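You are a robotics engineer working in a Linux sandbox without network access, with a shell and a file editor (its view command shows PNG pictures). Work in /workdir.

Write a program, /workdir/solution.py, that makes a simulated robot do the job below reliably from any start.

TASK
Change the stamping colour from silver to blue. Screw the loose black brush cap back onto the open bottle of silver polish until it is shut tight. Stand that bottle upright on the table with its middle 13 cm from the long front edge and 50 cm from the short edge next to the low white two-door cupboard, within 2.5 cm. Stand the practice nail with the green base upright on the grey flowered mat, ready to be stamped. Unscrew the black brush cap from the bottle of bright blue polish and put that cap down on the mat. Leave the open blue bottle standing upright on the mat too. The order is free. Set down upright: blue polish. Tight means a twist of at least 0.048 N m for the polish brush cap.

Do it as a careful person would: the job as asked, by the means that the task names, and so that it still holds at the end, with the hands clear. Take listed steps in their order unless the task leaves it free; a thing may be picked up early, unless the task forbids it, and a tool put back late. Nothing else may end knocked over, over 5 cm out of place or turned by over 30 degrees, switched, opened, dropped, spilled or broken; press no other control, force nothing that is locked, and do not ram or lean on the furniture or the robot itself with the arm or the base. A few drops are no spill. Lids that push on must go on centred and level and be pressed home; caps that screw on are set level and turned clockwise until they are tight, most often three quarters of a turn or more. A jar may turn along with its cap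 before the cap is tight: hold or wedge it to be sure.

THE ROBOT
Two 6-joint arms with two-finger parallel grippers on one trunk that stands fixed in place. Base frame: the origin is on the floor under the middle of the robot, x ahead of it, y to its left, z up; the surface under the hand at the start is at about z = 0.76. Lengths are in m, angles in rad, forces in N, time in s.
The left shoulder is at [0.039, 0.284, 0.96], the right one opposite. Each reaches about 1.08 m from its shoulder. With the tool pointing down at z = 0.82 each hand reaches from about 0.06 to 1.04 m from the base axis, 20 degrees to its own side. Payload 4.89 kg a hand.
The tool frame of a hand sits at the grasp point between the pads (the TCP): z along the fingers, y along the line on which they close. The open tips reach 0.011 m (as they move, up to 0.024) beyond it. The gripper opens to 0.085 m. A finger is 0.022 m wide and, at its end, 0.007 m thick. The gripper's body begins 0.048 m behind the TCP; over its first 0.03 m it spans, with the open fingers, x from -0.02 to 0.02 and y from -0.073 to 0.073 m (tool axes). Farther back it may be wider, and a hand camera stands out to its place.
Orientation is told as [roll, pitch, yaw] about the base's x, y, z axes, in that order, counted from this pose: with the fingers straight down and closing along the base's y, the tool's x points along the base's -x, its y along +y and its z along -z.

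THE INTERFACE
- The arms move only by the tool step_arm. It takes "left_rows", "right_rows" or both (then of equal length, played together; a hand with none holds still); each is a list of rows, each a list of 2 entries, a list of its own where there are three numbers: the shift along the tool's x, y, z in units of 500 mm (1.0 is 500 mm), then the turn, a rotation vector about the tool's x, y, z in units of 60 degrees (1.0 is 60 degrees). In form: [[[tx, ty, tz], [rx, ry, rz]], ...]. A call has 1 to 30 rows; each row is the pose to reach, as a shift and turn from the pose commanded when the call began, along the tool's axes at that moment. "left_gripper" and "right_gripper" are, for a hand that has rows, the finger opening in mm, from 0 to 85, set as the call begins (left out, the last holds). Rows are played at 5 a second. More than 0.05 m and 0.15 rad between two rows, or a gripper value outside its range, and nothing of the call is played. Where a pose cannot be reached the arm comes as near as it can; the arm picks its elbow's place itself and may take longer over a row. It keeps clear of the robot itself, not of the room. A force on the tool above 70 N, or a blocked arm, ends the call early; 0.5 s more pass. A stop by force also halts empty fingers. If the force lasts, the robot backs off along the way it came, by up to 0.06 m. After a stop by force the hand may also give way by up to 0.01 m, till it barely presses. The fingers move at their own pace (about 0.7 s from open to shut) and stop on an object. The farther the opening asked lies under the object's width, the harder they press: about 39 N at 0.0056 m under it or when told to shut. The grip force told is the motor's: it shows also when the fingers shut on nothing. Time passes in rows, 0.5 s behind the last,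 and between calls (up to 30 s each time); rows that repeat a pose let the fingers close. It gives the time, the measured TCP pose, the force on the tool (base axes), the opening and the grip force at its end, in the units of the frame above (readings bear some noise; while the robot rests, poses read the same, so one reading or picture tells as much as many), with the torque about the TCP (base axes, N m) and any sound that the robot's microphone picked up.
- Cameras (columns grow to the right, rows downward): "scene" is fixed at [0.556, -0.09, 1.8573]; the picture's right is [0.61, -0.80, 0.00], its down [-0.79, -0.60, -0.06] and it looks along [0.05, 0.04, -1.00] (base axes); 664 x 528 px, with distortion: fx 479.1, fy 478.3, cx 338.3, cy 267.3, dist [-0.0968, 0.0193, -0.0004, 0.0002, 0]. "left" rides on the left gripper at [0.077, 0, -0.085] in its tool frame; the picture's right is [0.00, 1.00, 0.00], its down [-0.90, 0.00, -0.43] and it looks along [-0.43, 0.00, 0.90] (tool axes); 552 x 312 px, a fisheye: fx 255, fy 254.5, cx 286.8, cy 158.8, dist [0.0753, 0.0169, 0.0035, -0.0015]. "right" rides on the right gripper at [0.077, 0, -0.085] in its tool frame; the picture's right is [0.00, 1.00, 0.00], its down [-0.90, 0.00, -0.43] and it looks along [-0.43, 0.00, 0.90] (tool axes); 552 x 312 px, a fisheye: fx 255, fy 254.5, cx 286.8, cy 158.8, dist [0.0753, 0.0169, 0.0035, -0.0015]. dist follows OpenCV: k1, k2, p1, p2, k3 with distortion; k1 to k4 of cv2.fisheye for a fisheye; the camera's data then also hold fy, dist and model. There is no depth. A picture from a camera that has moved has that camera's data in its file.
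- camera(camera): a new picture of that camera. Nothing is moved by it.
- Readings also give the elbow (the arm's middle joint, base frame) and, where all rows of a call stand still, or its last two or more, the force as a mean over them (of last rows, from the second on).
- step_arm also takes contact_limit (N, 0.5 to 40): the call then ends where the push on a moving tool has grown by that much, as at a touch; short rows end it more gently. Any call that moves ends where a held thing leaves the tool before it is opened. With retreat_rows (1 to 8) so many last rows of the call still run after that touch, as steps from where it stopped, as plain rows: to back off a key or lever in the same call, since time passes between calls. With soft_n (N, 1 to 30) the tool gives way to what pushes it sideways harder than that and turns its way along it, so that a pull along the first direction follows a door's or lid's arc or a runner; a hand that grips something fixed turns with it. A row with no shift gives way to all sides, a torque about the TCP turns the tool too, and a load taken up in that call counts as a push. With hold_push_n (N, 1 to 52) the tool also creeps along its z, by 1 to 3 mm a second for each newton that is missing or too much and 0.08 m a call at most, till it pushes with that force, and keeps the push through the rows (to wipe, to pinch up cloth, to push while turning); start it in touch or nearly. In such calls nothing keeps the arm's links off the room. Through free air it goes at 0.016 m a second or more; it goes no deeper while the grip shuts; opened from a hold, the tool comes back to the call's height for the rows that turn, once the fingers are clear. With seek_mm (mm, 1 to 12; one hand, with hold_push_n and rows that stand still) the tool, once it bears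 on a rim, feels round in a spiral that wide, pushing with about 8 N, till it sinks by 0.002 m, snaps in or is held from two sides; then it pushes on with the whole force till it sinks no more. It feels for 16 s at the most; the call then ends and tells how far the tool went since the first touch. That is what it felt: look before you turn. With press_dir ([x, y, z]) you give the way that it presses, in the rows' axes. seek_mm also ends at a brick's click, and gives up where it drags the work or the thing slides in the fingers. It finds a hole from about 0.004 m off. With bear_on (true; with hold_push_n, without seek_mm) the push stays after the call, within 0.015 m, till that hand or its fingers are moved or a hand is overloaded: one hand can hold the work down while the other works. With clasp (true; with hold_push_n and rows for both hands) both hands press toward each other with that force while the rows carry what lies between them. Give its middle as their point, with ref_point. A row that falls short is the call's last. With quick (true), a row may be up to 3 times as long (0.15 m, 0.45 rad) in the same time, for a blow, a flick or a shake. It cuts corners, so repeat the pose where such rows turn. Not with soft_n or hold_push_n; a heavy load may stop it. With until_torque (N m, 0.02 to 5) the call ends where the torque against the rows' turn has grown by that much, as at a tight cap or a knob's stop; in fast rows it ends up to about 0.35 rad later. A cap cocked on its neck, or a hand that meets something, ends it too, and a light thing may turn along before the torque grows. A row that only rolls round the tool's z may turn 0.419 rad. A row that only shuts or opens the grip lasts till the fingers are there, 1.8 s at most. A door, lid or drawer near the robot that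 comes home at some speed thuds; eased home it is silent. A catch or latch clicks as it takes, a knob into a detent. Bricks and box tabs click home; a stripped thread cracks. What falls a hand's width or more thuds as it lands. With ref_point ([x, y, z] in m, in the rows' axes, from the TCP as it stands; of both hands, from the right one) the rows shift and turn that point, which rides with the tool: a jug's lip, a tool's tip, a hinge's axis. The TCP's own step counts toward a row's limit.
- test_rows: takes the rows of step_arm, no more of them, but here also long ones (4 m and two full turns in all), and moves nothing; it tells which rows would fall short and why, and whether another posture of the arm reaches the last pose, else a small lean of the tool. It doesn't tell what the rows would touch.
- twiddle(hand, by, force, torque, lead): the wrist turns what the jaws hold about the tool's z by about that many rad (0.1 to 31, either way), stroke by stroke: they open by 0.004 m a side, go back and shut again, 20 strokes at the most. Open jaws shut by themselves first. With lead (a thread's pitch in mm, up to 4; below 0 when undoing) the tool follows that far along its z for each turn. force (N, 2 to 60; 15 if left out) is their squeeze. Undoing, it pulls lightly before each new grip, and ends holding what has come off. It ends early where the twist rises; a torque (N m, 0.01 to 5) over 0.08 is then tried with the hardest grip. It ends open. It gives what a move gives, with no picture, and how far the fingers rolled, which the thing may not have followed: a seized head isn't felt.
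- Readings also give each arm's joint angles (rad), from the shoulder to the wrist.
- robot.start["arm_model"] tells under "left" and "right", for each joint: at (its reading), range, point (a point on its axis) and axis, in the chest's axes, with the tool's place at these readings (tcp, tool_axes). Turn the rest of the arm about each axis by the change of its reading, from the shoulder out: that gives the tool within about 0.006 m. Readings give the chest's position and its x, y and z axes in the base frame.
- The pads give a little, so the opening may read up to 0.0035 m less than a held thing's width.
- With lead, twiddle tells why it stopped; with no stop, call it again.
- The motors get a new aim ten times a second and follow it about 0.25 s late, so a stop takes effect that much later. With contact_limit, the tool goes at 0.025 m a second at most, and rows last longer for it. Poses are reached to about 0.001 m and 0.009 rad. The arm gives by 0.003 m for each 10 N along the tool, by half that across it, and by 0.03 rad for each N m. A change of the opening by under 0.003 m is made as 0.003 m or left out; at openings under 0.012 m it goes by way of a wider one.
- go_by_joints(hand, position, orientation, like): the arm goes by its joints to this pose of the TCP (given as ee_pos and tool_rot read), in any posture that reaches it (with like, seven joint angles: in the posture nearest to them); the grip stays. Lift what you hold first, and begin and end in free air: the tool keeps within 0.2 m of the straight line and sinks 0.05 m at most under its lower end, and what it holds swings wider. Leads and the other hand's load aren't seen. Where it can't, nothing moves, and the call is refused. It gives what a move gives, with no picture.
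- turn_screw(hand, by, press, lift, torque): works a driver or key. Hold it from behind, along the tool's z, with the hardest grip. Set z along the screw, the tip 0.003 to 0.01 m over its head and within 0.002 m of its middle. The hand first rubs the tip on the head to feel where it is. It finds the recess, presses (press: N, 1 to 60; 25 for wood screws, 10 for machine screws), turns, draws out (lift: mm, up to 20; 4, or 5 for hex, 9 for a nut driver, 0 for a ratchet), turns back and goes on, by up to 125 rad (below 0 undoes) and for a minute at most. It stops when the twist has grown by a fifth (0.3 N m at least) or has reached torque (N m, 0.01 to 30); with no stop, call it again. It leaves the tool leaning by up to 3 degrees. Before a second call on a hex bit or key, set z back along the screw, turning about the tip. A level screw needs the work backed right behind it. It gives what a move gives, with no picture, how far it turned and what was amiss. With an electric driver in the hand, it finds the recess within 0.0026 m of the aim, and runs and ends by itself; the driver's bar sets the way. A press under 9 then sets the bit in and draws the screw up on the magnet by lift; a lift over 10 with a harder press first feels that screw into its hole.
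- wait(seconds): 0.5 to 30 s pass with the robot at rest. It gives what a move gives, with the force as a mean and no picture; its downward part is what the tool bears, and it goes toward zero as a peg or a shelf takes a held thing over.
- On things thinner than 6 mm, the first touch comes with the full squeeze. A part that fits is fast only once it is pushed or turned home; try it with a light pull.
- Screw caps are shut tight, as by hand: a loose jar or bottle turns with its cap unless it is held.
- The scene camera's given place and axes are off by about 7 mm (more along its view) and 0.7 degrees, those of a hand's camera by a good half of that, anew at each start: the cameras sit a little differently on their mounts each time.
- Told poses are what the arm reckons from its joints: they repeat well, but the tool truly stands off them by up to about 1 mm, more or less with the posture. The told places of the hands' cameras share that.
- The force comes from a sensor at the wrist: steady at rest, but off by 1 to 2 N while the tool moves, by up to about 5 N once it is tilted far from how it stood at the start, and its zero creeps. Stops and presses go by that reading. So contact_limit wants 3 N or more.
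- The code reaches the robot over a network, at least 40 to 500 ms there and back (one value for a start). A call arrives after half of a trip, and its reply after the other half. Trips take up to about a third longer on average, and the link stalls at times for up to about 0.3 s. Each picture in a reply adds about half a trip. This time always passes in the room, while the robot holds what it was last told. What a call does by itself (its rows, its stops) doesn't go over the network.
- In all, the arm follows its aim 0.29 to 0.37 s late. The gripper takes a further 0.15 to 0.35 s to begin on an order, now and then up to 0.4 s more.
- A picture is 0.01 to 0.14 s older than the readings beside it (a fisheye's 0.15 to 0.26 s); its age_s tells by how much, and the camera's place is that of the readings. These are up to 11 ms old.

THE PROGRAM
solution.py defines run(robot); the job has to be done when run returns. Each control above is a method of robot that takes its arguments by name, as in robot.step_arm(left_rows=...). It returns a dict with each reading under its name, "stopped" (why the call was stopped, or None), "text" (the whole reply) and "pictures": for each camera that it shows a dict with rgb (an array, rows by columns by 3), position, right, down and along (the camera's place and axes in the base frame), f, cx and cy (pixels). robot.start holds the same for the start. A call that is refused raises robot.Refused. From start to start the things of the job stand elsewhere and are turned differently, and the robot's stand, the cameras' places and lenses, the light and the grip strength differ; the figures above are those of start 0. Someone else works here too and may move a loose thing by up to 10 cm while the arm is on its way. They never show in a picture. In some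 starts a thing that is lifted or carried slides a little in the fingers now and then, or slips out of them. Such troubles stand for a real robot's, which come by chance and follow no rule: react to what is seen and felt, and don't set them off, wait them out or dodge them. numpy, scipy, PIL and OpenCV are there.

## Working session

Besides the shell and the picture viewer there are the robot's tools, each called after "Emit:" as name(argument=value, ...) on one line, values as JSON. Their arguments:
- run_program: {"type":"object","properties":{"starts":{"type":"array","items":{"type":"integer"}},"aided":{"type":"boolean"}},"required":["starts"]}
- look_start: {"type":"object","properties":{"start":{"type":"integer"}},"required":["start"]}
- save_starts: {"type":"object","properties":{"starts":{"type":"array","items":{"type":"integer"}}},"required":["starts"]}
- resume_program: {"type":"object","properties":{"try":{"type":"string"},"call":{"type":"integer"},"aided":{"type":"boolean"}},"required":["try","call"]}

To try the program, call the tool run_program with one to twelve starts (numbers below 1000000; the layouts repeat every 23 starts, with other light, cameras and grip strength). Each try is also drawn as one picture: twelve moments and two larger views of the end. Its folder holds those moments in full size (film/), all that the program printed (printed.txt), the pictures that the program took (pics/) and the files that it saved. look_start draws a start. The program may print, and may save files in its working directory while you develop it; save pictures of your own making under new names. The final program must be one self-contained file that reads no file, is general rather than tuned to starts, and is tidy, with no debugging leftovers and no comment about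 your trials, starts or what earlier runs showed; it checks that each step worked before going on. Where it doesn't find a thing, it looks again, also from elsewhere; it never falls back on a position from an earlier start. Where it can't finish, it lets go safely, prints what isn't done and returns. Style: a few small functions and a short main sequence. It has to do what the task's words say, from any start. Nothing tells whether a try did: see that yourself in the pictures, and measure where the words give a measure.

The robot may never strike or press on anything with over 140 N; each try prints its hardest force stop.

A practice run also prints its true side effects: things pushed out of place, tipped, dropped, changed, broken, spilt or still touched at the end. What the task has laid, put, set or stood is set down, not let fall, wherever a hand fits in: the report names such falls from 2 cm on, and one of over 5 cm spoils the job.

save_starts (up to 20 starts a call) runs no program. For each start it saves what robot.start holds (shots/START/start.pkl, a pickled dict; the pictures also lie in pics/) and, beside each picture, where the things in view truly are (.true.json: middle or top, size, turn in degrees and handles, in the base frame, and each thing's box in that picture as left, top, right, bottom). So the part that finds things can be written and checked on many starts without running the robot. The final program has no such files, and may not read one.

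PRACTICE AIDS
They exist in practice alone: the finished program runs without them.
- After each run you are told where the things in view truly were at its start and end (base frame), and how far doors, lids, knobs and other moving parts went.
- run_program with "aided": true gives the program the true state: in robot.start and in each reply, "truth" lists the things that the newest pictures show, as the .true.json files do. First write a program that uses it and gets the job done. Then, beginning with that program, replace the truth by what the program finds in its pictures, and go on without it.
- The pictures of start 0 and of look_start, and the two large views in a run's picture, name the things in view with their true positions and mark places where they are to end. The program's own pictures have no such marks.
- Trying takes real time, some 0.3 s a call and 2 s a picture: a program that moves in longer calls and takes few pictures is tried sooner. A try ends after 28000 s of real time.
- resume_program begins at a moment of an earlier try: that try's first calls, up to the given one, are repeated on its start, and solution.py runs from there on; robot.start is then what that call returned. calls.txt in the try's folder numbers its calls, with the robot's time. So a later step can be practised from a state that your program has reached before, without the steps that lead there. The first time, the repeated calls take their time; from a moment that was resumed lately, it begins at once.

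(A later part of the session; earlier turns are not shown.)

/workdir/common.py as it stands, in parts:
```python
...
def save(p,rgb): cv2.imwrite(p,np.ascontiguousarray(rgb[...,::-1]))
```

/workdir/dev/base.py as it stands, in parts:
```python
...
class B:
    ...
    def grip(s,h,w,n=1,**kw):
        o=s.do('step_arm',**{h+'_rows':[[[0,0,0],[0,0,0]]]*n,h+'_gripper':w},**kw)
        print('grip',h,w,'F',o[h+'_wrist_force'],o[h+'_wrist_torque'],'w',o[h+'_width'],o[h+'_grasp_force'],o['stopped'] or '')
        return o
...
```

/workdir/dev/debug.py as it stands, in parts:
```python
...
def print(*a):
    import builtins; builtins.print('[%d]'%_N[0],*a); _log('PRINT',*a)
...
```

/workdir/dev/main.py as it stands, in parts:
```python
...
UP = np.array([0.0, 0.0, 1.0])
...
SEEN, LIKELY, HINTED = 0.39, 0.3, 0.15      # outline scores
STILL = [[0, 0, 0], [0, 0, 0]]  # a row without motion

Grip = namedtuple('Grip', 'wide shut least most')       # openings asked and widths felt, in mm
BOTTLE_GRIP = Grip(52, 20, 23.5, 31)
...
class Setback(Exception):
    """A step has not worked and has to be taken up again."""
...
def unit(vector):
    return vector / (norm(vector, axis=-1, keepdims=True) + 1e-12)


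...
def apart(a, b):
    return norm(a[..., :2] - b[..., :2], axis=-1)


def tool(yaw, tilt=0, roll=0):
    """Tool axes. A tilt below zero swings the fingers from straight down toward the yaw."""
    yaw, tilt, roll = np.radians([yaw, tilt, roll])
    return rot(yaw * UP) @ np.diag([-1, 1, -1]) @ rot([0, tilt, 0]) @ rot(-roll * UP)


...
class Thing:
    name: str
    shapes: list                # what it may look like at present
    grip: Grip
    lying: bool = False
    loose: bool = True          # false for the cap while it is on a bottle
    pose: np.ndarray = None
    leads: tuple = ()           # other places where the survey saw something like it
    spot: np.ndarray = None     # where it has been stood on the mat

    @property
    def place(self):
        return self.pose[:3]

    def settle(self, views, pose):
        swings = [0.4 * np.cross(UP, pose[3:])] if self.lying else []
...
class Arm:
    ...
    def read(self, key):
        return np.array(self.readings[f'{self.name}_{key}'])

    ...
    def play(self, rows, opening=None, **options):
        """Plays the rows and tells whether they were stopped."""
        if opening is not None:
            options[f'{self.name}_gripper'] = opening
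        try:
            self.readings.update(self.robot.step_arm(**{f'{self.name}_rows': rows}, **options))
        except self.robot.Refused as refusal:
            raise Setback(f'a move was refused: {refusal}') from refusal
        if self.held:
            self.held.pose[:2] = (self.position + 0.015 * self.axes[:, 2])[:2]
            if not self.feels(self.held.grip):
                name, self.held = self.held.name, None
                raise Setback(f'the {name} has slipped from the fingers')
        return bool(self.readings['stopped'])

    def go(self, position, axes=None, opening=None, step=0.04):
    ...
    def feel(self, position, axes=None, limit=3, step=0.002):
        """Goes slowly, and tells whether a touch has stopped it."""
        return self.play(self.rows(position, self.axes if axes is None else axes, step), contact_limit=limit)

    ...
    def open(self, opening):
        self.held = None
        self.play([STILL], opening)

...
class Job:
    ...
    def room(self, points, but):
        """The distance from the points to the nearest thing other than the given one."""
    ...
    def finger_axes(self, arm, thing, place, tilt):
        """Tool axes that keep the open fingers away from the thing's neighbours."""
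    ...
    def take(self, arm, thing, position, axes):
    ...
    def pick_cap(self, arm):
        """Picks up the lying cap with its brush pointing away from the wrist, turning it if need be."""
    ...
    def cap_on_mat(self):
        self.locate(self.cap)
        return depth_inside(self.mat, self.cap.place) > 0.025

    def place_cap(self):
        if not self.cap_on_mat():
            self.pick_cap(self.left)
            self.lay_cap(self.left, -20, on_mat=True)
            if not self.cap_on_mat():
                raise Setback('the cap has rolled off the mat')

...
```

```bash
cd /workdir; sed -n 560,748p solution.py; ls runs/030_start134; head -5 runs/030_start134/calls.txt | cut -c1-300
```

```text
    def other(self, arm):
        return self.right if arm is self.left else self.left

    def use(self, arm):
        self.other(arm).park()
        return arm

    def nearest_arm(self, *points):
        return self.use(min(self.arms, key=lambda arm: max(apart(point, arm.base) for point in points)))

    # ------------------------------------------------------------------------ looking

    def survey(self):
        """Finds the mat, the table's corner, the clutter and the things of the job."""
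        shift = 0.003 * len(self.views)
        for arm in self.arms:
            stations = [(0.5, 0.14, 0), (0.6, 0.2, 0), (0.68, 0.1, -5), (0.74, 0.22, -15), (0.8, 0.1, -22)]
            for x, y, tilt in [(0.5, 0.6, 0)] * (arm is self.left) + stations:
                self.use(arm).travel(np.array([x, (y + shift) * arm.side, 1.0]), tool(0, tilt))
                self.views.append(arm.look())
        self.mat = find_mat(self.views)
        middle = at_height(self.mat.mean(0), TABLE)
        for arm in self.arms[::-1]:
            point = middle + [-0.05, 0.06 * arm.side, 0]
            self.views += [self.use(arm).look_at(point, roll, distance)
                           for roll, distance in ((-80, 0.15), (0, 0.12), (80, 0.15))]
        calibrate(self.views, self.arms, self.mat)
        self.mat = find_mat(self.views)
        self.corner, self.inward, self.along = find_corner(self.views, self.mat)
        self.area = np.array([self.corner[0] + 0.02, middle[1] - 0.42]), middle[:2] + [0.16, 0.45]
        for thing in self.things:
            found = thing.search(self.views, *self.area_of(thing))
            thing.pose, thing.leads = found[0][1], [pose[:3] for score, pose in found[1:3] if score > HINTED]
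        self.map_room()

    def map_room(self):
        """Maps the distance to the clutter, leaving out the things of the job and their shadows."""
        self.grid = plane(*self.area, TABLE, 0.002)
        clutter = find_clutter(self.views, self.grid, self.mat)
        gaps = [apart(self.grid, thing.place) for thing in (self.silver, self.blue, self.nail)]
        clutter[np.min(gaps, axis=0) < 0.045] = 0
        patches = cv2.connectedComponents(clutter)[1]
        shadow = (np.min(gaps[:2], axis=0) < 0.13) & (self.grid[..., 0] < self.mat[:, 0].min())
        clutter[~np.isin(patches, patches[~shadow])] = 0
        self.free = 0.002 * cv2.distanceTransform(1 - clutter, cv2.DIST_L2, 5)

    def area_of(self, thing):
        """Where to look for a thing; the shut silver bottle is told from the spare ones by standing nearer."""
        low, high = self.area
        if SILVER_SHUT in thing.shapes:
            return low - 0.02, np.array([self.mat[:, 0].min() + 0.02, high[1]])
        return (np.array([low[0], self.mat[:, 1].min()]), high) if thing.lying else (low - 0.02, high)

    def guesses(self, thing):
        """Where to look closely: the last known place, then what ever wider looks suggest."""
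        last, leads, thing.leads = thing.place.copy(), thing.leads, ()
        low, high = self.area_of(thing)
        yield last
        arm = self.nearest_arm(last)
        views = [arm.look_at(last, roll, 0.22) for roll in (-80, 0, 80)]
        found = thing.search(views, last - 0.14, np.minimum(last[:2] + 0.14, high + 0.03))
        yield from (pose[:3] for score, pose in found[:2] if score > HINTED)
        yield from leads
        views = []
        for arm in self.arms[::-1]:
            for x in np.linspace(low[0] + 0.08, min(high[0] - 0.08, 0.95), 3):
                point = np.array([x, self.mat[:, 1].mean() + 0.15 * arm.side, TABLE])
                views += [self.use(arm).look_at(point, roll, 0.22) for roll in (-40, 40)]
        yield from (pose[:3] for _, pose in thing.search(views, low, high)[:3])

    def locate(self, thing):
        """Finds the thing afresh, and gives the close views in which it was seen."""
        for guess in self.guesses(thing):
            arm = self.nearest_arm(guess)
            views = [arm.look_at(guess, roll) for roll in (-70, 0, 70)]
            score, pose = thing.search(views, guess - 0.03, guess + 0.03)[0]
            if score > SEEN:
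                if thing.lying:
                    pose[3:] = self.brush_end(views, pose[:3], pose[3:])
                thing.pose, thing.loose, thing.leads = pose, True, ()
                return views
        raise Setback(f'the {thing.name} is not found')

    def brush_end(self, views, middle, axis):
        """Where the lying cap's brush points; the mat's pattern needs clear signs to make that the near end."""
        doubt = 0.05 * (depth_inside(self.mat, middle) > -0.01)
        return max(axis, -axis, key=lambda end: brush_score(views, middle, end) + doubt * end[0])

    def confirm(self, arm, thing):
        """Checks with one more picture that the thing is where it is thought to be."""
        if thing.settle([arm.look()], thing.pose)[0] < HINTED:
            raise Setback(f'the {thing.name} is not where it was expected')

    # ------------------------------------------------------------------------ planning

    def room(self, points, but):
        """The distance from the points to the nearest thing other than the given one."""
        cells = np.int32((points[..., :2] - self.grid[0, 0, :2]) / 0.002)
        cells = np.clip(cells, 0, np.array(self.free.shape) - 1)
        distances = [self.free[cells[..., 0], cells[..., 1]]]
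        for thing in self.things:
            if thing is not but and thing.loose:
                middle = thing.place + 0.012 * thing.pose[3:]
                distances.append(apart(points, middle) - (0.03 if thing.lying else 0.016))
        return np.min(distances, axis=0)

    def roomiest(self, spots, near, thing, needs):
        """The spot closest to `near` among those with room, given as (offset, radius) pairs."""
        lack = sum(np.maximum(radius - self.room(spots + offset, thing), 0) for offset, radius in needs)
        return spots[np.argmin(lack + 0.04 * apart(spots, near))]

    def mat_spot(self, arm, thing, leftward, reach, needs=((0, 0.05),)):
        """A free place on the mat, if possible on its front part and that far left of its middle."""
        spots = plane(self.mat.min(0), self.mat.max(0), MAT, 0.005).reshape(-1, 3)
        spots = spots[depth_inside(self.mat, spots) > 0.045]
        spans = apart(spots, arm.base)
        spots = spots[spans < max(reach, spans.min() + 0.01)]
        return self.roomiest(spots, self.mat.mean(0) + [-0.07, leftward], thing, needs)

    def work_spot(self, bottle, holder):
        """A place near the front edge where both hands can get at a bottle."""
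        nearest = max(self.corner[0] + 0.08, 0.52)
        spots = plane((nearest, -0.1), (max(nearest + 0.02, 0.62), 0.1), TABLE, 0.005).reshape(-1, 3)
        needs = [(length * heading(70 * holder.side), 0.075) for length in (0, 0.07, 0.14, 0.21)]
        needs.append((0.06 * heading(-28 * holder.side), 0.06))
        return self.roomiest(spots, np.array([max(nearest + 0.01, 0.56), -0.02 * holder.side]), bottle, needs)

    def finger_axes(self, arm, thing, place, tilt):
        """Tool axes that keep the open fingers away from the thing's neighbours."""
        ahead = azimuth(place - arm.base)

        def merit(turn):
            fingers = place + np.outer([-0.045, -0.025, 0.025, 0.045], heading(ahead + turn + 90))
            return min(self.room(fingers, thing).min(), 0.035) - 0.00005 * abs(turn)

        widest = 30 if tilt else 90
        return tool(ahead + max(range(-widest, widest + 1, 15), key=merit), tilt)

    # ------------------------------------------------------------------------ carrying

    def take(self, arm, thing, position, axes):
        arm.travel(position + 0.07 * UP, axes, thing.grip.wide)
        self.confirm(arm, thing)
        if arm.feel(position, axes, limit=4, step=0.003):
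            if arm.position[2] > position[2] + 0.003:
                raise Setback('the fingers met something on their way down')
            arm.go(arm.position + 0.001 * UP, axes)
        arm.shut(thing.grip)
        arm.held = thing

    def set_down(self, arm, position, axes):
        if arm.feel(position + 0.02 * UP, axes, limit=5, step=0.005):
            raise Setback('something is in the way where it is to be set down')
        arm.feel(position - 0.004 * UP, axes, step=0.0015)
        arm.open(arm.held.grip.wide)
        arm.go(position + 0.075 * UP, axes)

    def stand(self, thing, choose_goal, yaw=None):
        """Stands an upright thing at a goal that is chosen once the thing has been found."""
        views = self.locate(thing)
        start, goal = thing.place.copy(), choose_goal()
        if apart(start, goal) < 0.01:
            return views
        arm = self.nearest_arm(start, goal)
        tilt = min(arm.lean_for(start), arm.lean_for(goal)) if thing is self.nail else 0
        height, depth = (0.028, 0.009) if thing is self.nail else (0.032, 0)
        axes = self.finger_axes(arm, thing, start, tilt)
        self.take(arm, thing, start + height * UP - depth * axes[:, 2], axes)
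        lift = 0.035 if self.room(np.linspace(start, goal, 40), thing).min() > 0.035 else 0.085
        arm.go(arm.position + lift * UP, step=0.015)
        axes = self.finger_axes(arm, thing, goal, tilt) if yaw is None else tool(yaw)
        position = goal + height * UP - depth * axes[:, 2]
        arm.go(position + lift * UP, axes, step=0.025)
        self.set_down(arm, position, axes)
        views = self.locate(thing)
        if apart(thing.place, goal) > 0.012:
            raise Setback(f'the {thing.name} does not stand where it should')
        return views

    def stand_on_mat(self, thing, arm, leftward, reach):
        self.stand(thing, lambda: self.mat_spot(arm, thing, leftward, reach) if thing.spot is None else thing.spot)
        thing.spot = at_height(thing.place, MAT)

    def lift_cap(self, arm, yaw, tilt=CAP_SLANT - 90):
        """Lifts the lying cap if it is in reach, and keeps it low until it is over the mat's front."""
        axes = tool(yaw, tilt)
        position = self.cap.place - axes @ CAP_IN_HAND
        if not all(self.use(arm).reaches(point, axes) for point in (at_height(position, CLEAR), position)):
calls.txt
film
film.png
pics
printed.txt
solution.py
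1 1.6 s step_arm
2 4.8 s step_arm
3 5.3 s camera
4 9.2 s step_arm
5 9.6 s camera
```

```bash
cd /workdir; cat dev/finals.py; python dev/finals.py 030; awk '$2>930 && $2<1080' runs/030_start134/calls.txt | tr '\n' ';'; ls runs/030_start134/pics | wc -l; ls runs/030_start134/film
```

```text
"""final close looks (silver, cap, blue, nail) of runs without debug hooks, from their pics/ folder"""
import sys,glob,os,json; sys.path.insert(0,'/workdir/dev')
import cv2,numpy as np
from common import grid as tile,save
rows=[]
for r in sorted(glob.glob('/workdir/runs/'+sys.argv[1]+'*')):
    P=[p for p in sorted(glob.glob(r+'/pics/*.png'),key=lambda p:int(os.path.basename(p).split('_')[0])) if 'scene' not in p]
    last=P[-12:]
    ims=[cv2.imread(last[k])[20:180,207:367,::-1] for k in (1,4,7,10)]
    row=np.ascontiguousarray(np.hstack(ims)); cv2.putText(row,os.path.basename(r)[4:],(2,12),0,0.45,(255,0,0),1); rows.append(row)
save('/workdir/view/a.png',tile(rows,2))
412 935.1 s step_arm;413 935.5 s camera;414 938.6 s step_arm;415 939.0 s camera;416 942.0 s step_arm;417 942.5 s camera;418 947.9 s step_arm;419 948.3 s camera;420 951.4 s step_arm;421 951.8 s camera;422 954.8 s step_arm;423 955.2 s camera;424 960.8 s step_arm;425 961.2 s camera;426 964.2 s step_arm;427 964.6 s camera;428 967.7 s step_arm;429 968.1 s camera;430 972.1 s step_arm;431 975.5 s step_arm;432 976.0 s camera;433 979.2 s step_arm;434 979.6 s camera;435 982.6 s step_arm;436 983.1 s camera;437 988.7 s step_arm;438 989.1 s camera;439 992.3 s step_arm;440 992.8 s camera;441 996.1 s step_arm;442 996.5 s camera;443 1000.9 s step_arm;444 1003.3 s step_arm;445 1003.7 s camera;446 1006.8 s step_arm;447 1007.2 s camera;448 1010.3 s step_arm;449 1010.7 s camera;450 1015.9 s step_arm;451 1016.5 s camera;452 1019.6 s step_arm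;453 1020.1 s camera;454 1023.2 s step_arm;455 1023.7 s camera;456 1028.2 s step_arm;457 1028.6 s camera;458 1032.0 s step_arm;459 1032.5 s camera;460 1036.0 s step_arm;461 1036.4 s camera;462 1039.9 s step_arm;463 1040.3 s camera;464 1043.8 s step_arm;465 1044.2 s camera;466 1047.5 s step_arm;467 1047.9 s camera;468 1051.3 s step_arm;469 1054.3 s step_arm;470 1054.8 s camera;471 1058.2 s step_arm;472 1058.6 s camera;473 1061.9 s step_arm;474 1062.3 s camera;475 1065.7 s step_arm;476 1066.1 s camera;477 1069.3 s step_arm;478 1069.8 s camera;479 1073.3 s step_arm;480 1073.8 s camera;522
00_0s.png
01_33s.png
02_117s.png
03_165s.png
04_270s.png
05_384s.png
06_594s.png
07_816s.png
08_1007s.png
09_1181s.png
10_1457s.png
11_1639s.png
```

View /workdir/view/a.png

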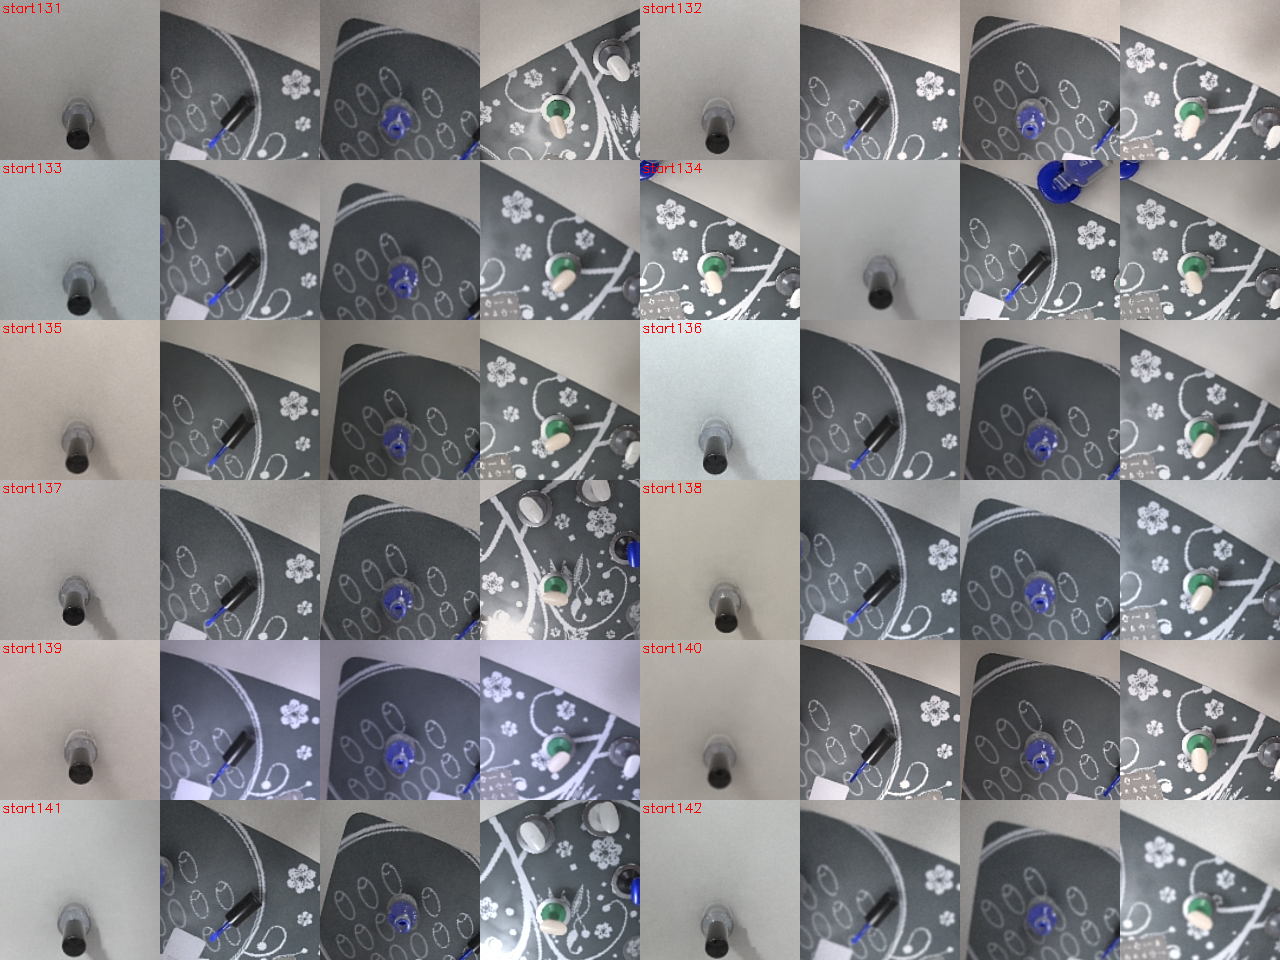

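```bash
cd /workdir; awk '$2>760 && $2<880' runs/030_start134/calls.txt | tr '\n' ';'; echo; ls runs/030_start134/pics | grep png | sort -n | awk -F_ '$1>330 && $1<385' | tr '\n' ' '; cat dev/debug.py | head -80; cat runs/030_start134/pics/$(ls runs/030_start134/pics | grep json | tail -1)
```

```text
333 763.0 s step_arm;334 764.7 s step_arm;335 766.1 s step_arm;336 767.4 s step_arm;337 771.8 s step_arm;338 775.4 s step_arm;339 775.9 s camera;340 779.0 s step_arm;341 779.4 s camera;342 782.5 s step_arm;343 782.9 s camera;344 787.7 s step_arm;345 791.8 s step_arm;346 792.3 s camera;347 795.3 s step_arm;348 795.8 s camera;349 798.8 s step_arm;350 799.2 s camera;351 802.9 s step_arm;352 807.1 s step_arm;353 809.8 s step_arm;354 810.2 s camera;355 816.3 s step_arm;356 818.7 s step_arm;357 820.4 s step_arm;358 823.1 s step_arm;359 824.7 s step_arm;360 826.5 s step_arm;361 827.9 s step_arm;362 831.6 s step_arm;363 832.0 s camera;364 835.0 s step_arm;365 835.5 s camera;366 838.6 s step_arm;367 839.0 s camera;368 844.2 s step_arm;369 844.6 s camera;370 847.9 s step_arm;371 848.3 s camera;372 851.6 s step_arm;373 852.1 s camera;374 856.5 s step_arm;375 858.9 s step_arm;376 859.3 s camera;377 862.4 s step_arm;378 862.8 s camera;379 865.9 s step_arm;380 866.3 s camera;381 871.7 s step_arm;382 872.1 s camera;383 875.2 s step_arm;384 875.6 s camera;385 878.7 s step_arm;386 879.1 s camera;
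364_right.png 365_left.png 

# ======== development hooks
import pickle as _pk, time as _tm, functools as _ft
_LOG=open('log.txt','w'); _VIEWS=[]; _N=[0]; _R=[None]
def _f(x):
    if isinstance(x,np.ndarray): return np.array2string(x if x.size<13 else x.ravel()[:3],precision=4,suppress_small=True,max_line_width=300).replace('\n','')
    if isinstance(x,(float,np.floating)): return '%.3f'%x
    if isinstance(x,(Thing,Arm)): return x.name
    if isinstance(x,View): return 'v%d'%x.n
    if isinstance(x,Job) or callable(x): return ''
    if isinstance(x,list) and x and isinstance(x[0],tuple) and len(x[0])==4: return next((k for k,v in globals().items() if v is x),'shape')
    if isinstance(x,list) and x and isinstance(x[0],Part): return '+'.join(next((k for k,v in globals().items() if v is y),'p') for y in x[:2])
    if isinstance(x,(list,tuple)): return '('+' '.join(_f(y) for y in x[:3])+')'
    return str(x)
def _log(*a): _LOG.write('[%d] '%_N[0]+' '.join(_f(x) for x in a)+'\n'); _LOG.flush()
def _wrap(owner,name,nargs=9,enter=False):
    f=getattr(owner,name) if owner else globals()[name]
    @_ft.wraps(f)
    def g(*a,**k):
        if enter: _log('>>',name,*a[:nargs]); return f(*a,**k)
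        r=f(*a,**k); _log(name,*a[:nargs],'->',r); return r
    setattr(owner,name,g) if owner else globals().__setitem__(name,g)
_look=Arm.look
def _look2(self,rows=FINGER_ROW):
    v=_look(self,rows); v.n=len(_VIEWS); _VIEWS.append((self.name,v.lens,rows,self.position,self.axes,_N[0])); return v
Arm.look=_look2
_play=Arm.play
def _play2(self,rows,opening=None,**o):
    try: return _play(self,rows,opening,**o)
    finally:
        s=self.readings['stopped']
        if s or o or (opening is not None and len(rows)==1):
            _log('  play',self.name,opening,o and list(o),self.position,'yaw %.0f'%yaw_of(self.axes),'F',self.read('wrist_force'),'Tz',self.read('wrist_torque')[2],'w %.1f/%.0f'%(1000*self.read('width'),self.read('grasp_force')),'TOUCH' if s and 'changed by as much' in s else s or '')
Arm.play=_play2
for _n in ('find_mat','find_corner','cap_on_neck','brush_score'): _wrap(None,_n,0)
_search=Thing.search
def _search2(self,views,low,high):
    r=_search(self,views,low,high); _log('search',self.name,views[0],'n%d'%len(views),r[0][0],r[0][1][:2],'az %.0f'%azimuth(r[0][1][3:]) if self.lying else '','2nd',r[1][0],r[1][1][:2].round(2)); return r
Thing.search=_search2
def print(*a):
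    import builtins; builtins.print('[%d]'%_N[0],*a); _log('PRINT',*a)
for _n in ('aim_brush','roomiest'): _wrap(Job,_n,0)
for _n in ('shut_silver','place_silver','open_blue','place_cap','place_blue','place_nail','make_safe','hold','pick_cap','lift_cap','turn_cap','lay_cap','pull_cap','take_cap_off','take','insert_cap','screw_on','unscrew'): _wrap(Job,_n,3,True)
_refine=refine
def refine(views,shape,pose,shifts,swings=()):
    r=_refine(views,shape,pose,shifts,swings)
    import sys
    if not any(sys._getframe(k).f_code.co_name=='search' for k in (2,3)): _log('    refine',views,shape,'->',r)
    return r
class _Robot:
    def __init__(s,r): s._r=r; s.start=r.start; s.Refused=r.Refused
    def __getattr__(s,n):
        def g(**k):
            _N[0]+=1; o=getattr(s._r,n)(**k)
            if n=='camera' and 'truth' in o:
                T=[(t['name'].split()[-2 if 'stand' in t['name'] else 0],t['centre'],t.get('tilt')) for t in o['truth'] if any(w in t['name'] for w in ('silver','blue','green','brush cap'))]
                for t in T:
                    if t not in _R: _R.append(t); _log('      TRUE',str(t))
            return o
        return g
_run=run; _init=Job.__init__
def _init2(self,robot): _init(self,robot); _R[0]=self
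Job.__init__=_init2
def run(robot):
    try: _run(_Robot(robot))
    finally:
        j=_R[0]; _log('mounts',j.left.mount,j.right.mount)
        _pk.dump((_VIEWS,{k:getattr(j,k,None) for k in ('mat','corner','free','area')},j.left.mount,j.right.mount),open('views.pkl','wb'))
{"position": [0.84, -0.1005, 0.9799], "right": [-0.9843, -0.121, -0.1282], "down": [-0.1673, 0.8699, 0.464], "along": [0.0554, 0.4782, -0.8765], "f": 255.0, "cx": 286.8, "cy": 158.8, "fy": 254.5, "dist": [0.0753, 0.0169, 0.0035, -0.0015], "model": "fisheye", "age_s": 0.233}
```

```bash
cd /workdir; cat > solution.py <<'E'
from PIL import Image
def run(robot):
    s = robot.start
    print(s['text'][:900])
    r = robot.camera(camera='right')
    Image.fromarray(r['pictures']['right']['rgb']).save('slip_right.png')
    print([t for t in r.get('truth', []) if 'blue stamping' in t['name']])
E
```

```text
(no output)
```

Emit:
resume_program(try="030_start134", call=358, aided=true)

```text
start 134: the program ran to its end; ended at 824 s after 1 calls; force stops 0; side effects: blue polish tipped; something was spilt; blue stamping polish was let fall 4 cm into its place; picture: runs/031_start134/film.png
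truly, at the start (base frame, m): silver stamping polish middle [0.782, -0.199, 0.783], turned -119.0 degrees; table front strip top [0.655, -0.05, 0.76], turned -90.0 degrees; practice nail on the green stand middle [0.949, 0.192, 0.777], turned -44.0 degrees; flowered work mat middle [0.948, -0.05, 0.761], turned -90.0 degrees; blue stamping polish middle [0.7, -0.2, 0.783], turned -90.0 degrees; polish brush cap middle [0.7, -0.2, 0.798], turned -90.0 degrees; sticky roll middle [0.74, 0.399, 0.783], turned to -0.0 degrees (shut 0.0, open 360.0); polish brush cap middle [0.865, -0.365, 0.798], turned -101.0 degrees; polish brush cap middle [0.87, -0.43, 0.798], turned -59.0 degrees; practice nail on the white stand middle [0.84, 0.12, 0.778], turned -95.0 degrees; practice nail on the pink stand middle [0.85, 0.205, 0.777], turned -86.0 degrees; practice nail on the grey stand middle [0.833, 0.065, 0.778], turned -78.0 degrees; white stamping polish middle [0.865, -0.365, 0.783], turned -101.0 degrees; lint roller middle [0.74, 0.45, 0.783], turned -90.0 degrees; practice nail on the yellow stand middle [0.855, 0.265, 0.777], turned -68.0 degrees
truly, at the end (base frame, m): silver stamping polish middle [0.659, 0.2, 0.783], turned -138.0 degrees; table front strip top [0.655, -0.05, 0.76], turned -90.0 degrees; practice nail on the green stand middle [0.949, 0.192, 0.777], turned -44.0 degrees; flowered work mat middle [0.948, -0.05, 0.761], turned -90.0 degrees; blue stamping polish middle [0.776, -0.104, 0.773], turned -122.0 degrees; polish brush cap middle [0.887, -0.11, 0.769], turned 71.0 degrees; scraper card middle [0.949, -0.139, 0.762], turned -93.0 degrees; penguin stamping plate middle [0.939, -0.038, 0.762], turned 127.0 degrees; practice nail on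 the grey stand middle [0.833, 0.065, 0.778], turned -78.0 degrees; paper towel middle [1.003, -0.154, 0.762], its own corners [[0.94, -0.11, 0.762], [0.981, -0.228, 0.762], [1.065, -0.199, 0.762], [1.024, -0.081, 0.762]], 100% lying open; polish brush cap middle [0.925, -0.31, 0.798], turned -87.0 degrees; practice nail on the white stand middle [0.84, 0.12, 0.778], turned -95.0 degrees; black stamping polish middle [0.925, -0.31, 0.783], turned -87.0 degrees; polish brush cap middle [0.865, -0.365, 0.798], turned -101.0 degrees; white stamping polish middle [0.865, -0.365, 0.783], turned -101.0 degrees; practice nail on the black stand middle [0.9, 0.125, 0.778], turned -104.0 degrees
truly, parts that move: sticky roll turns from 0 (shut) to 360 (open) degrees: -0 at the start, -0 to -0 on the way, -0 at the end; jelly stamper head slides from 0 (shut) to 4 (open) mm: -0 at the start, -0 to -0 on the way, -0 at the end; dispenser lid turns from 0 (shut) to 125 (open) degrees: 0 at the start, 0 to 0 on the way, 0 at the end
time: 823.1
left_ee_pos: [0.4804, 0.4199, 1.0004]
left_tool_rot: [0.0, 0.003, 0.004]
left_wrist_force: [0.2, 0.6, -1.2]
left_wrist_torque: [-0.08, 0.05, -0.01]
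left_width: 0.0299
left_grasp_force: 0.0
left_joint angles: [-0.325, -0.161, 0.0, 2.087, 1.923, 1.571, -0.321]
left_elbow: [-0.0018, 0.3919, 1.3789]
right_ee_pos: [0.7811, -0.1135, 0.8288]
right_tool_rot: [0.002, 0.002, 0.913]
right_wrist_force: [-0.5, 0.5, 1.5]
right_wrist_torque: [-0.07, -0.08, 0.02]
right_width: 0.0187
right_grasp_force: 0.0
right_joint angles: [0.23, 0.85, 0.0, 1.169, 2.016, 1.571, -0.684]
right_elbow: [0.3689, -0.34, 1.2411]
right joints allow a turn about the tool's z of: [3.665, -2.269]
chest position: [0.0, 0.0002, 0.9599]
chest axes: [[1.0, 0.0, 0.0], [0.0, 1.0, -0.0001], [0.0, 0.0001, 1.0]]
stopped in row 9 (right hand): the held thing left the tool; the commanded pose is now the measured one
[{'name': 'blue stamping polish', 'centre': [0.776, -0.104, 0.773], 'size': [0.028, 0.028, 0.047], 'yaw': -122.0, 'tilt': 92, 'foot_top_z': [0.753, 0.793]}]
```

```bash
cd /workdir; cp dev/main.py solution.py; grep -H -i -E "slip|hold of it" runs/0*/printed.txt | sed 's#runs/##; s#/printed.txt##' | cut -c1-130; cat dev/plain.py | head -40; cat dev/off.py | head -40; ls runs | sed 's/_start.*//' | uniq -c | tr '\n' ' '
```

```text
017_start0:[63] shut_silver: the silver bottle has slipped from the fingers
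017_start0:[75] shut_silver: the silver bottle has slipped from the fingers
017_start3:[748] place_nail: the fingers did not get hold of it
018_start0:[51] shut_silver: the silver bottle has slipped from the fingers
018_start5:[158] place_silver: the silver bottle has slipped from the fingers
019_start12:[78] shut_silver: the loose cap has slipped from the fingers
019_start12:[111] shut_silver: the loose cap has slipped from the fingers
019_start13:[195] place_silver: the silver bottle has slipped from the fingers
021_start16:[82] shut_silver: the loose cap has slipped from the fingers
021_start21:[327] place_nail: the green nail has slipped from the fingers
023_start102:[51] shut_silver: the silver bottle has slipped from the fingers
023_start104:[311] place_nail: the fingers did not get hold of it
024_start109:[310] place_nail: the fingers did not get hold of it
026_start119:open_blue: the loose cap has slipped from the fingers
026_start119:place_nail: the fingers did not get hold of it
026_start121:place_nail: the fingers did not get hold of it
026_start123:place_blue: the blue bottle has slipped from the fingers
030_start133:place_blue: the blue bottle has slipped from the fingers
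030_start134:shut_silver: the loose cap has slipped from the fingers
030_start134:place_blue: the blue bottle has slipped from the fingers
030_start141:place_nail: the fingers did not get hold of it
"""views of a run without debug hooks"""
import sys,glob,os,json; sys.path.insert(0,'/workdir/dev')
from off import *
def plain(run):
    r='/workdir/runs/'+run
    P=sorted(glob.glob(r+'/pics/*.png'),key=lambda p:int(os.path.basename(p).split('_')[0]))[3:]
    cams=[int(l.split()[0]) for l in open(r+'/calls.txt') if l.split()[-1]=='camera']
    arms={n:A(n,np.zeros(6)) for n in ('left','right')}; V={}
    for p,c in zip(P,cams):
        m=json.load(open(p[:-3]+'json')); m={k:np.array(v) if isinstance(v,list) else v for k,v in m.items()}
        m['rgb']=cv2.imread(p)[...,::-1].copy(); V[c]=Lazy(arms['left' if 'left' in p else 'right'],m,FINGER_ROW)
    S=list(V.values())[:17]; A2=list(arms.values())
    calibrate(S,A2,find_mat(S[:11]))
    return V,A2
def full(v): return Lazy(v.arm,v.lens,None)
import sys,pickle,importlib,warnings; sys.path[:0]=['/workdir','/workdir/dev']
warnings.simplefilter('ignore')
from main import *
import main
from common import grid as tile,save
np.set_printoptions(precision=4,suppress=True,linewidth=200)
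class A:
    def __init__(s,n,m): s.name=n; s.mount=m
class Lazy(View):
    def __init__(s,arm,lens,rows): s.arm,s.lens,s.rows=arm,lens,rows; s.axes=np.array([lens[k] for k in ('right','down','along')]).T
    def __getattr__(s,k):
        if k!='cues': raise AttributeError(k)
        View.__init__(s,s.arm,s.lens,s.rows); return s.cues
def views(run):
    V,J,ml,mr=pickle.load(open(f'/workdir/runs/{run}/views.pkl','rb'))
    arms={'left':A('left',ml),'right':A('right',mr)}
    out=[]
    for n,lens,rows,p,R,call in V:
        v=Lazy(arms[n],lens,rows); v.p,v.R,v.call=p,R,call; out.append(v)
    return out,J,list(arms.values())
def show(a,k,o=0): return np.repeat(np.uint8(np.clip(np.nan_to_num(a)*k+o,0,255))[::-1,::-1,None],3,2)
def crop(v,P,r=32,s=4):
    u,w=v.pixels(np.array(P)); M=np.array([[s,0,s*(r-u)],[0,s,s*(r-w)]],float)
    return cv2.warpAffine(v.lens['rgb'],M,(2*r*s,2*r*s),flags=cv2.INTER_CUBIC)
      1 003       1 004       1 005       1 006       1 007       1 008       1 009       1 010       1 011       1 012       1 013       6 014       1 015       2 016       4 017       6 018       8 019       1 020       7 021       2 022       6 023       8 024       6 025      12 026       3 027       1 028       3 029      12 030       1 031 
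```

```bash
cd /workdir; python - <<'E'
p='dev/main.py'; s=open(p).read()
def rep(a,b):
    global s
    assert s.count(a)==1,(s.count(a),a); s=s.replace(a,b)
rep("""    loose: bool = True          # false for the cap while it is on a bottle
""","""    loose: bool = True          # false for the cap while it is on a bottle
    fallen: bool = False        # it has slipped from the fingers and not been set down since
""")
rep("""                name, self.held = self.held.name, None
                raise Setback(f'the {name} has slipped from the fingers')
""","""                thing, self.held = self.held, None
                thing.fallen = True
                raise Setback(f'the {thing.name} has slipped from the fingers')
""")
rep("""        arm.feel(position - 0.004 * UP, axes, step=0.0015)
        arm.open(arm.held.grip.wide)
""","""        arm.feel(position - 0.004 * UP, axes, step=0.0015)
        arm.held.fallen = False
        arm.open(arm.held.grip.wide)
""")
rep("""        if apart(start, goal) < 0.01:
            return views
""","""        if apart(start, goal) < 0.01 and not thing.fallen:
            return views
""")
rep("""        self.take(arm, thing, start + height * UP - depth * axes[:, 2], axes)
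        lift = 0.035 if self.room(np.linspace(start, goal, 40), thing).min() > 0.035 else 0.085
        arm.go(arm.position + lift * UP, step=0.015)
        axes = self.finger_axes(arm, thing, goal, tilt) if yaw is None else tool(yaw)
        position = goal + height * UP - depth * axes[:, 2]
        arm.go(position + lift * UP, axes, step=0.025)
""","""        via, lift = self.way_to(thing, goal)
        self.take(arm, thing, start + height * UP - depth * axes[:, 2], axes)
        arm.go(arm.position + lift * UP, step=0.015)
        arm.go(via + (height + lift) * UP - depth * axes[:, 2], axes, step=GENTLY)
        axes = self.finger_axes(arm, thing, goal, tilt) if yaw is None else tool(yaw)
        position = goal + height * UP - depth * axes[:, 2]
        arm.go(position + lift * UP, axes, step=GENTLY)
""")
rep("""        return tool(ahead + max(range(-widest, widest + 1, 15), key=merit), tilt)
""","""        return tool(ahead + max(range(-widest, widest + 1, 15), key=merit), tilt)

    def way_to(self, thing, goal):
        \"\"\"A point to pass and a height to carry at: round what stands in the way, or else over it.\"\"\"
        middle, aside = (thing.place + goal) / 2, unit(np.cross(UP, goal - thing.place))
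        for bow in (0, 0.04, -0.04, 0.08, -0.08):
            via = middle + bow * aside
            way = np.linspace(via, [thing.place, goal], 20)
            if self.room(way, thing).min() > 0.035 and (via - self.corner) @ self.inward > 0.04:
                return via, 0.035
        return middle, 0.085
""")
rep("""STILL = [[0, 0, 0], [0, 0, 0]]  # a row without motion
""","""STILL = [[0, 0, 0], [0, 0, 0]]  # a row without motion
GENTLY = 0.007                  # m a row, for carrying things that can topple
""")
rep("""        if not self.cap_on_mat():
            self.pick_cap(self.left)
""","""        if self.cap.fallen or not self.cap_on_mat():
            self.pick_cap(self.left)
""")
open(p,'w').write(s)
p='dev/debug.py'; s=open(p).read()
rep("for _n in ('aim_brush','roomiest')","for _n in ('aim_brush','roomiest','way_to')")
open(p,'w').write(s)
E
cat dev/main.py dev/debug.py > solution.py; python -c "import solution"; python -m pyflakes dev/main.py; cat runs/021_start21/printed.txt; grep -n -A14 "PRINT place_nail" runs/021_start21/log.txt | cut -c1-200; grep -B8 "PRINT place_nail" runs/021_start21/log.txt | cut -c1-200
```

```text
[327] place_nail: the green nail has slipped from the fingers
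[380] Done.
188:[327] PRINT place_nail: the green nail has slipped from the fingers
189-[327] >> make_safe 
190-[328]   play left 40 {} [0.8631 0.0107 0.8178] yaw -42 F [-0.2  1.2  1.1] Tz -0.010 w 40.0/0 
191-[329] >> place_nail 
192-[335] search green nail v74 n3 0.568 [0.8523 0.0205]  2nd 0.043 [ 0.84 -0.01]
193-[335] roomiest -> [0.864 0.01  0.761]
194-[335] >> take  left green nail
195-[337]   play left None (contact_limit) [0.852  0.0217 0.8665] yaw -42 F [-0.2  1.2  1.1] Tz 0.000 w 40.0/0 
196-[338]     refine (v77) p -> (0.595 [0.8531 0.0198 0.76   0.     0.     1.    ])
197-[339]   play left None (contact_limit) [0.8509 0.021  0.7972] yaw -42 F [0.3 1.2 1.3] Tz -0.020 w 40.0/0 
198-[340]   play left 7 {} [0.8509 0.0209 0.7973] yaw -42 F [0.1 1.1 1.2] Tz -0.020 w 11.5/19 
199-[343]   play left None (contact_limit) [0.863  0.0111 0.817 ] yaw -42 F [-0.5  1.2  0.9] Tz -0.020 w 11.5/18 
200-[344]   play left None (contact_limit) [0.8629 0.0109 0.7971] yaw -42 F [0.  1.  1.6] Tz 0.000 w 11.5/19 TOUCH
201-[345]   play left 40 {} [0.8629 0.0109 0.7971] yaw -42 F [-0.2  1.   1.2] Tz 0.000 w 40.4/0 
202-[353] search green nail v78 n3 0.579 [0.8641 0.0094]  2nd 0.047 [ 0.86 -0.02]
[319] search green nail v70 n3 0.597 [0.923  0.1771]  2nd 0.219 [0.89 0.21]
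[319] roomiest -> [0.864 0.01  0.761]
[319] >> take  left green nail
[321]   play left None (contact_limit) [0.9219 0.1776 0.8677] yaw -1 F [-0.3  0.4  0.9] Tz 0.010 w 40.0/0 
[322]     refine (v73) p -> (0.634 [0.9235 0.1768 0.76   0.     0.     1.    ])
[323]   play left None (contact_limit) [0.9221 0.177  0.7974] yaw -1 F [-0.4  0.5  0.8] Tz 0.010 w 40.0/0 
[324]   play left 7 {} [0.9219 0.1769 0.7975] yaw -1 F [-0.8  1.1  0.5] Tz -0.010 w 11.5/17 
[327]   play left None (contact_limit) [0.8631 0.0107 0.8178] yaw -42 F [-0.5  0.8  2.2] Tz 0.000 w 6.7/0 stopped in row 13 (left hand): the held thing left the tool; the commanded pose is now the mea
[327] PRINT place_nail: the green nail has slipped from the fingers
python3.13: No module named pyflakes
```

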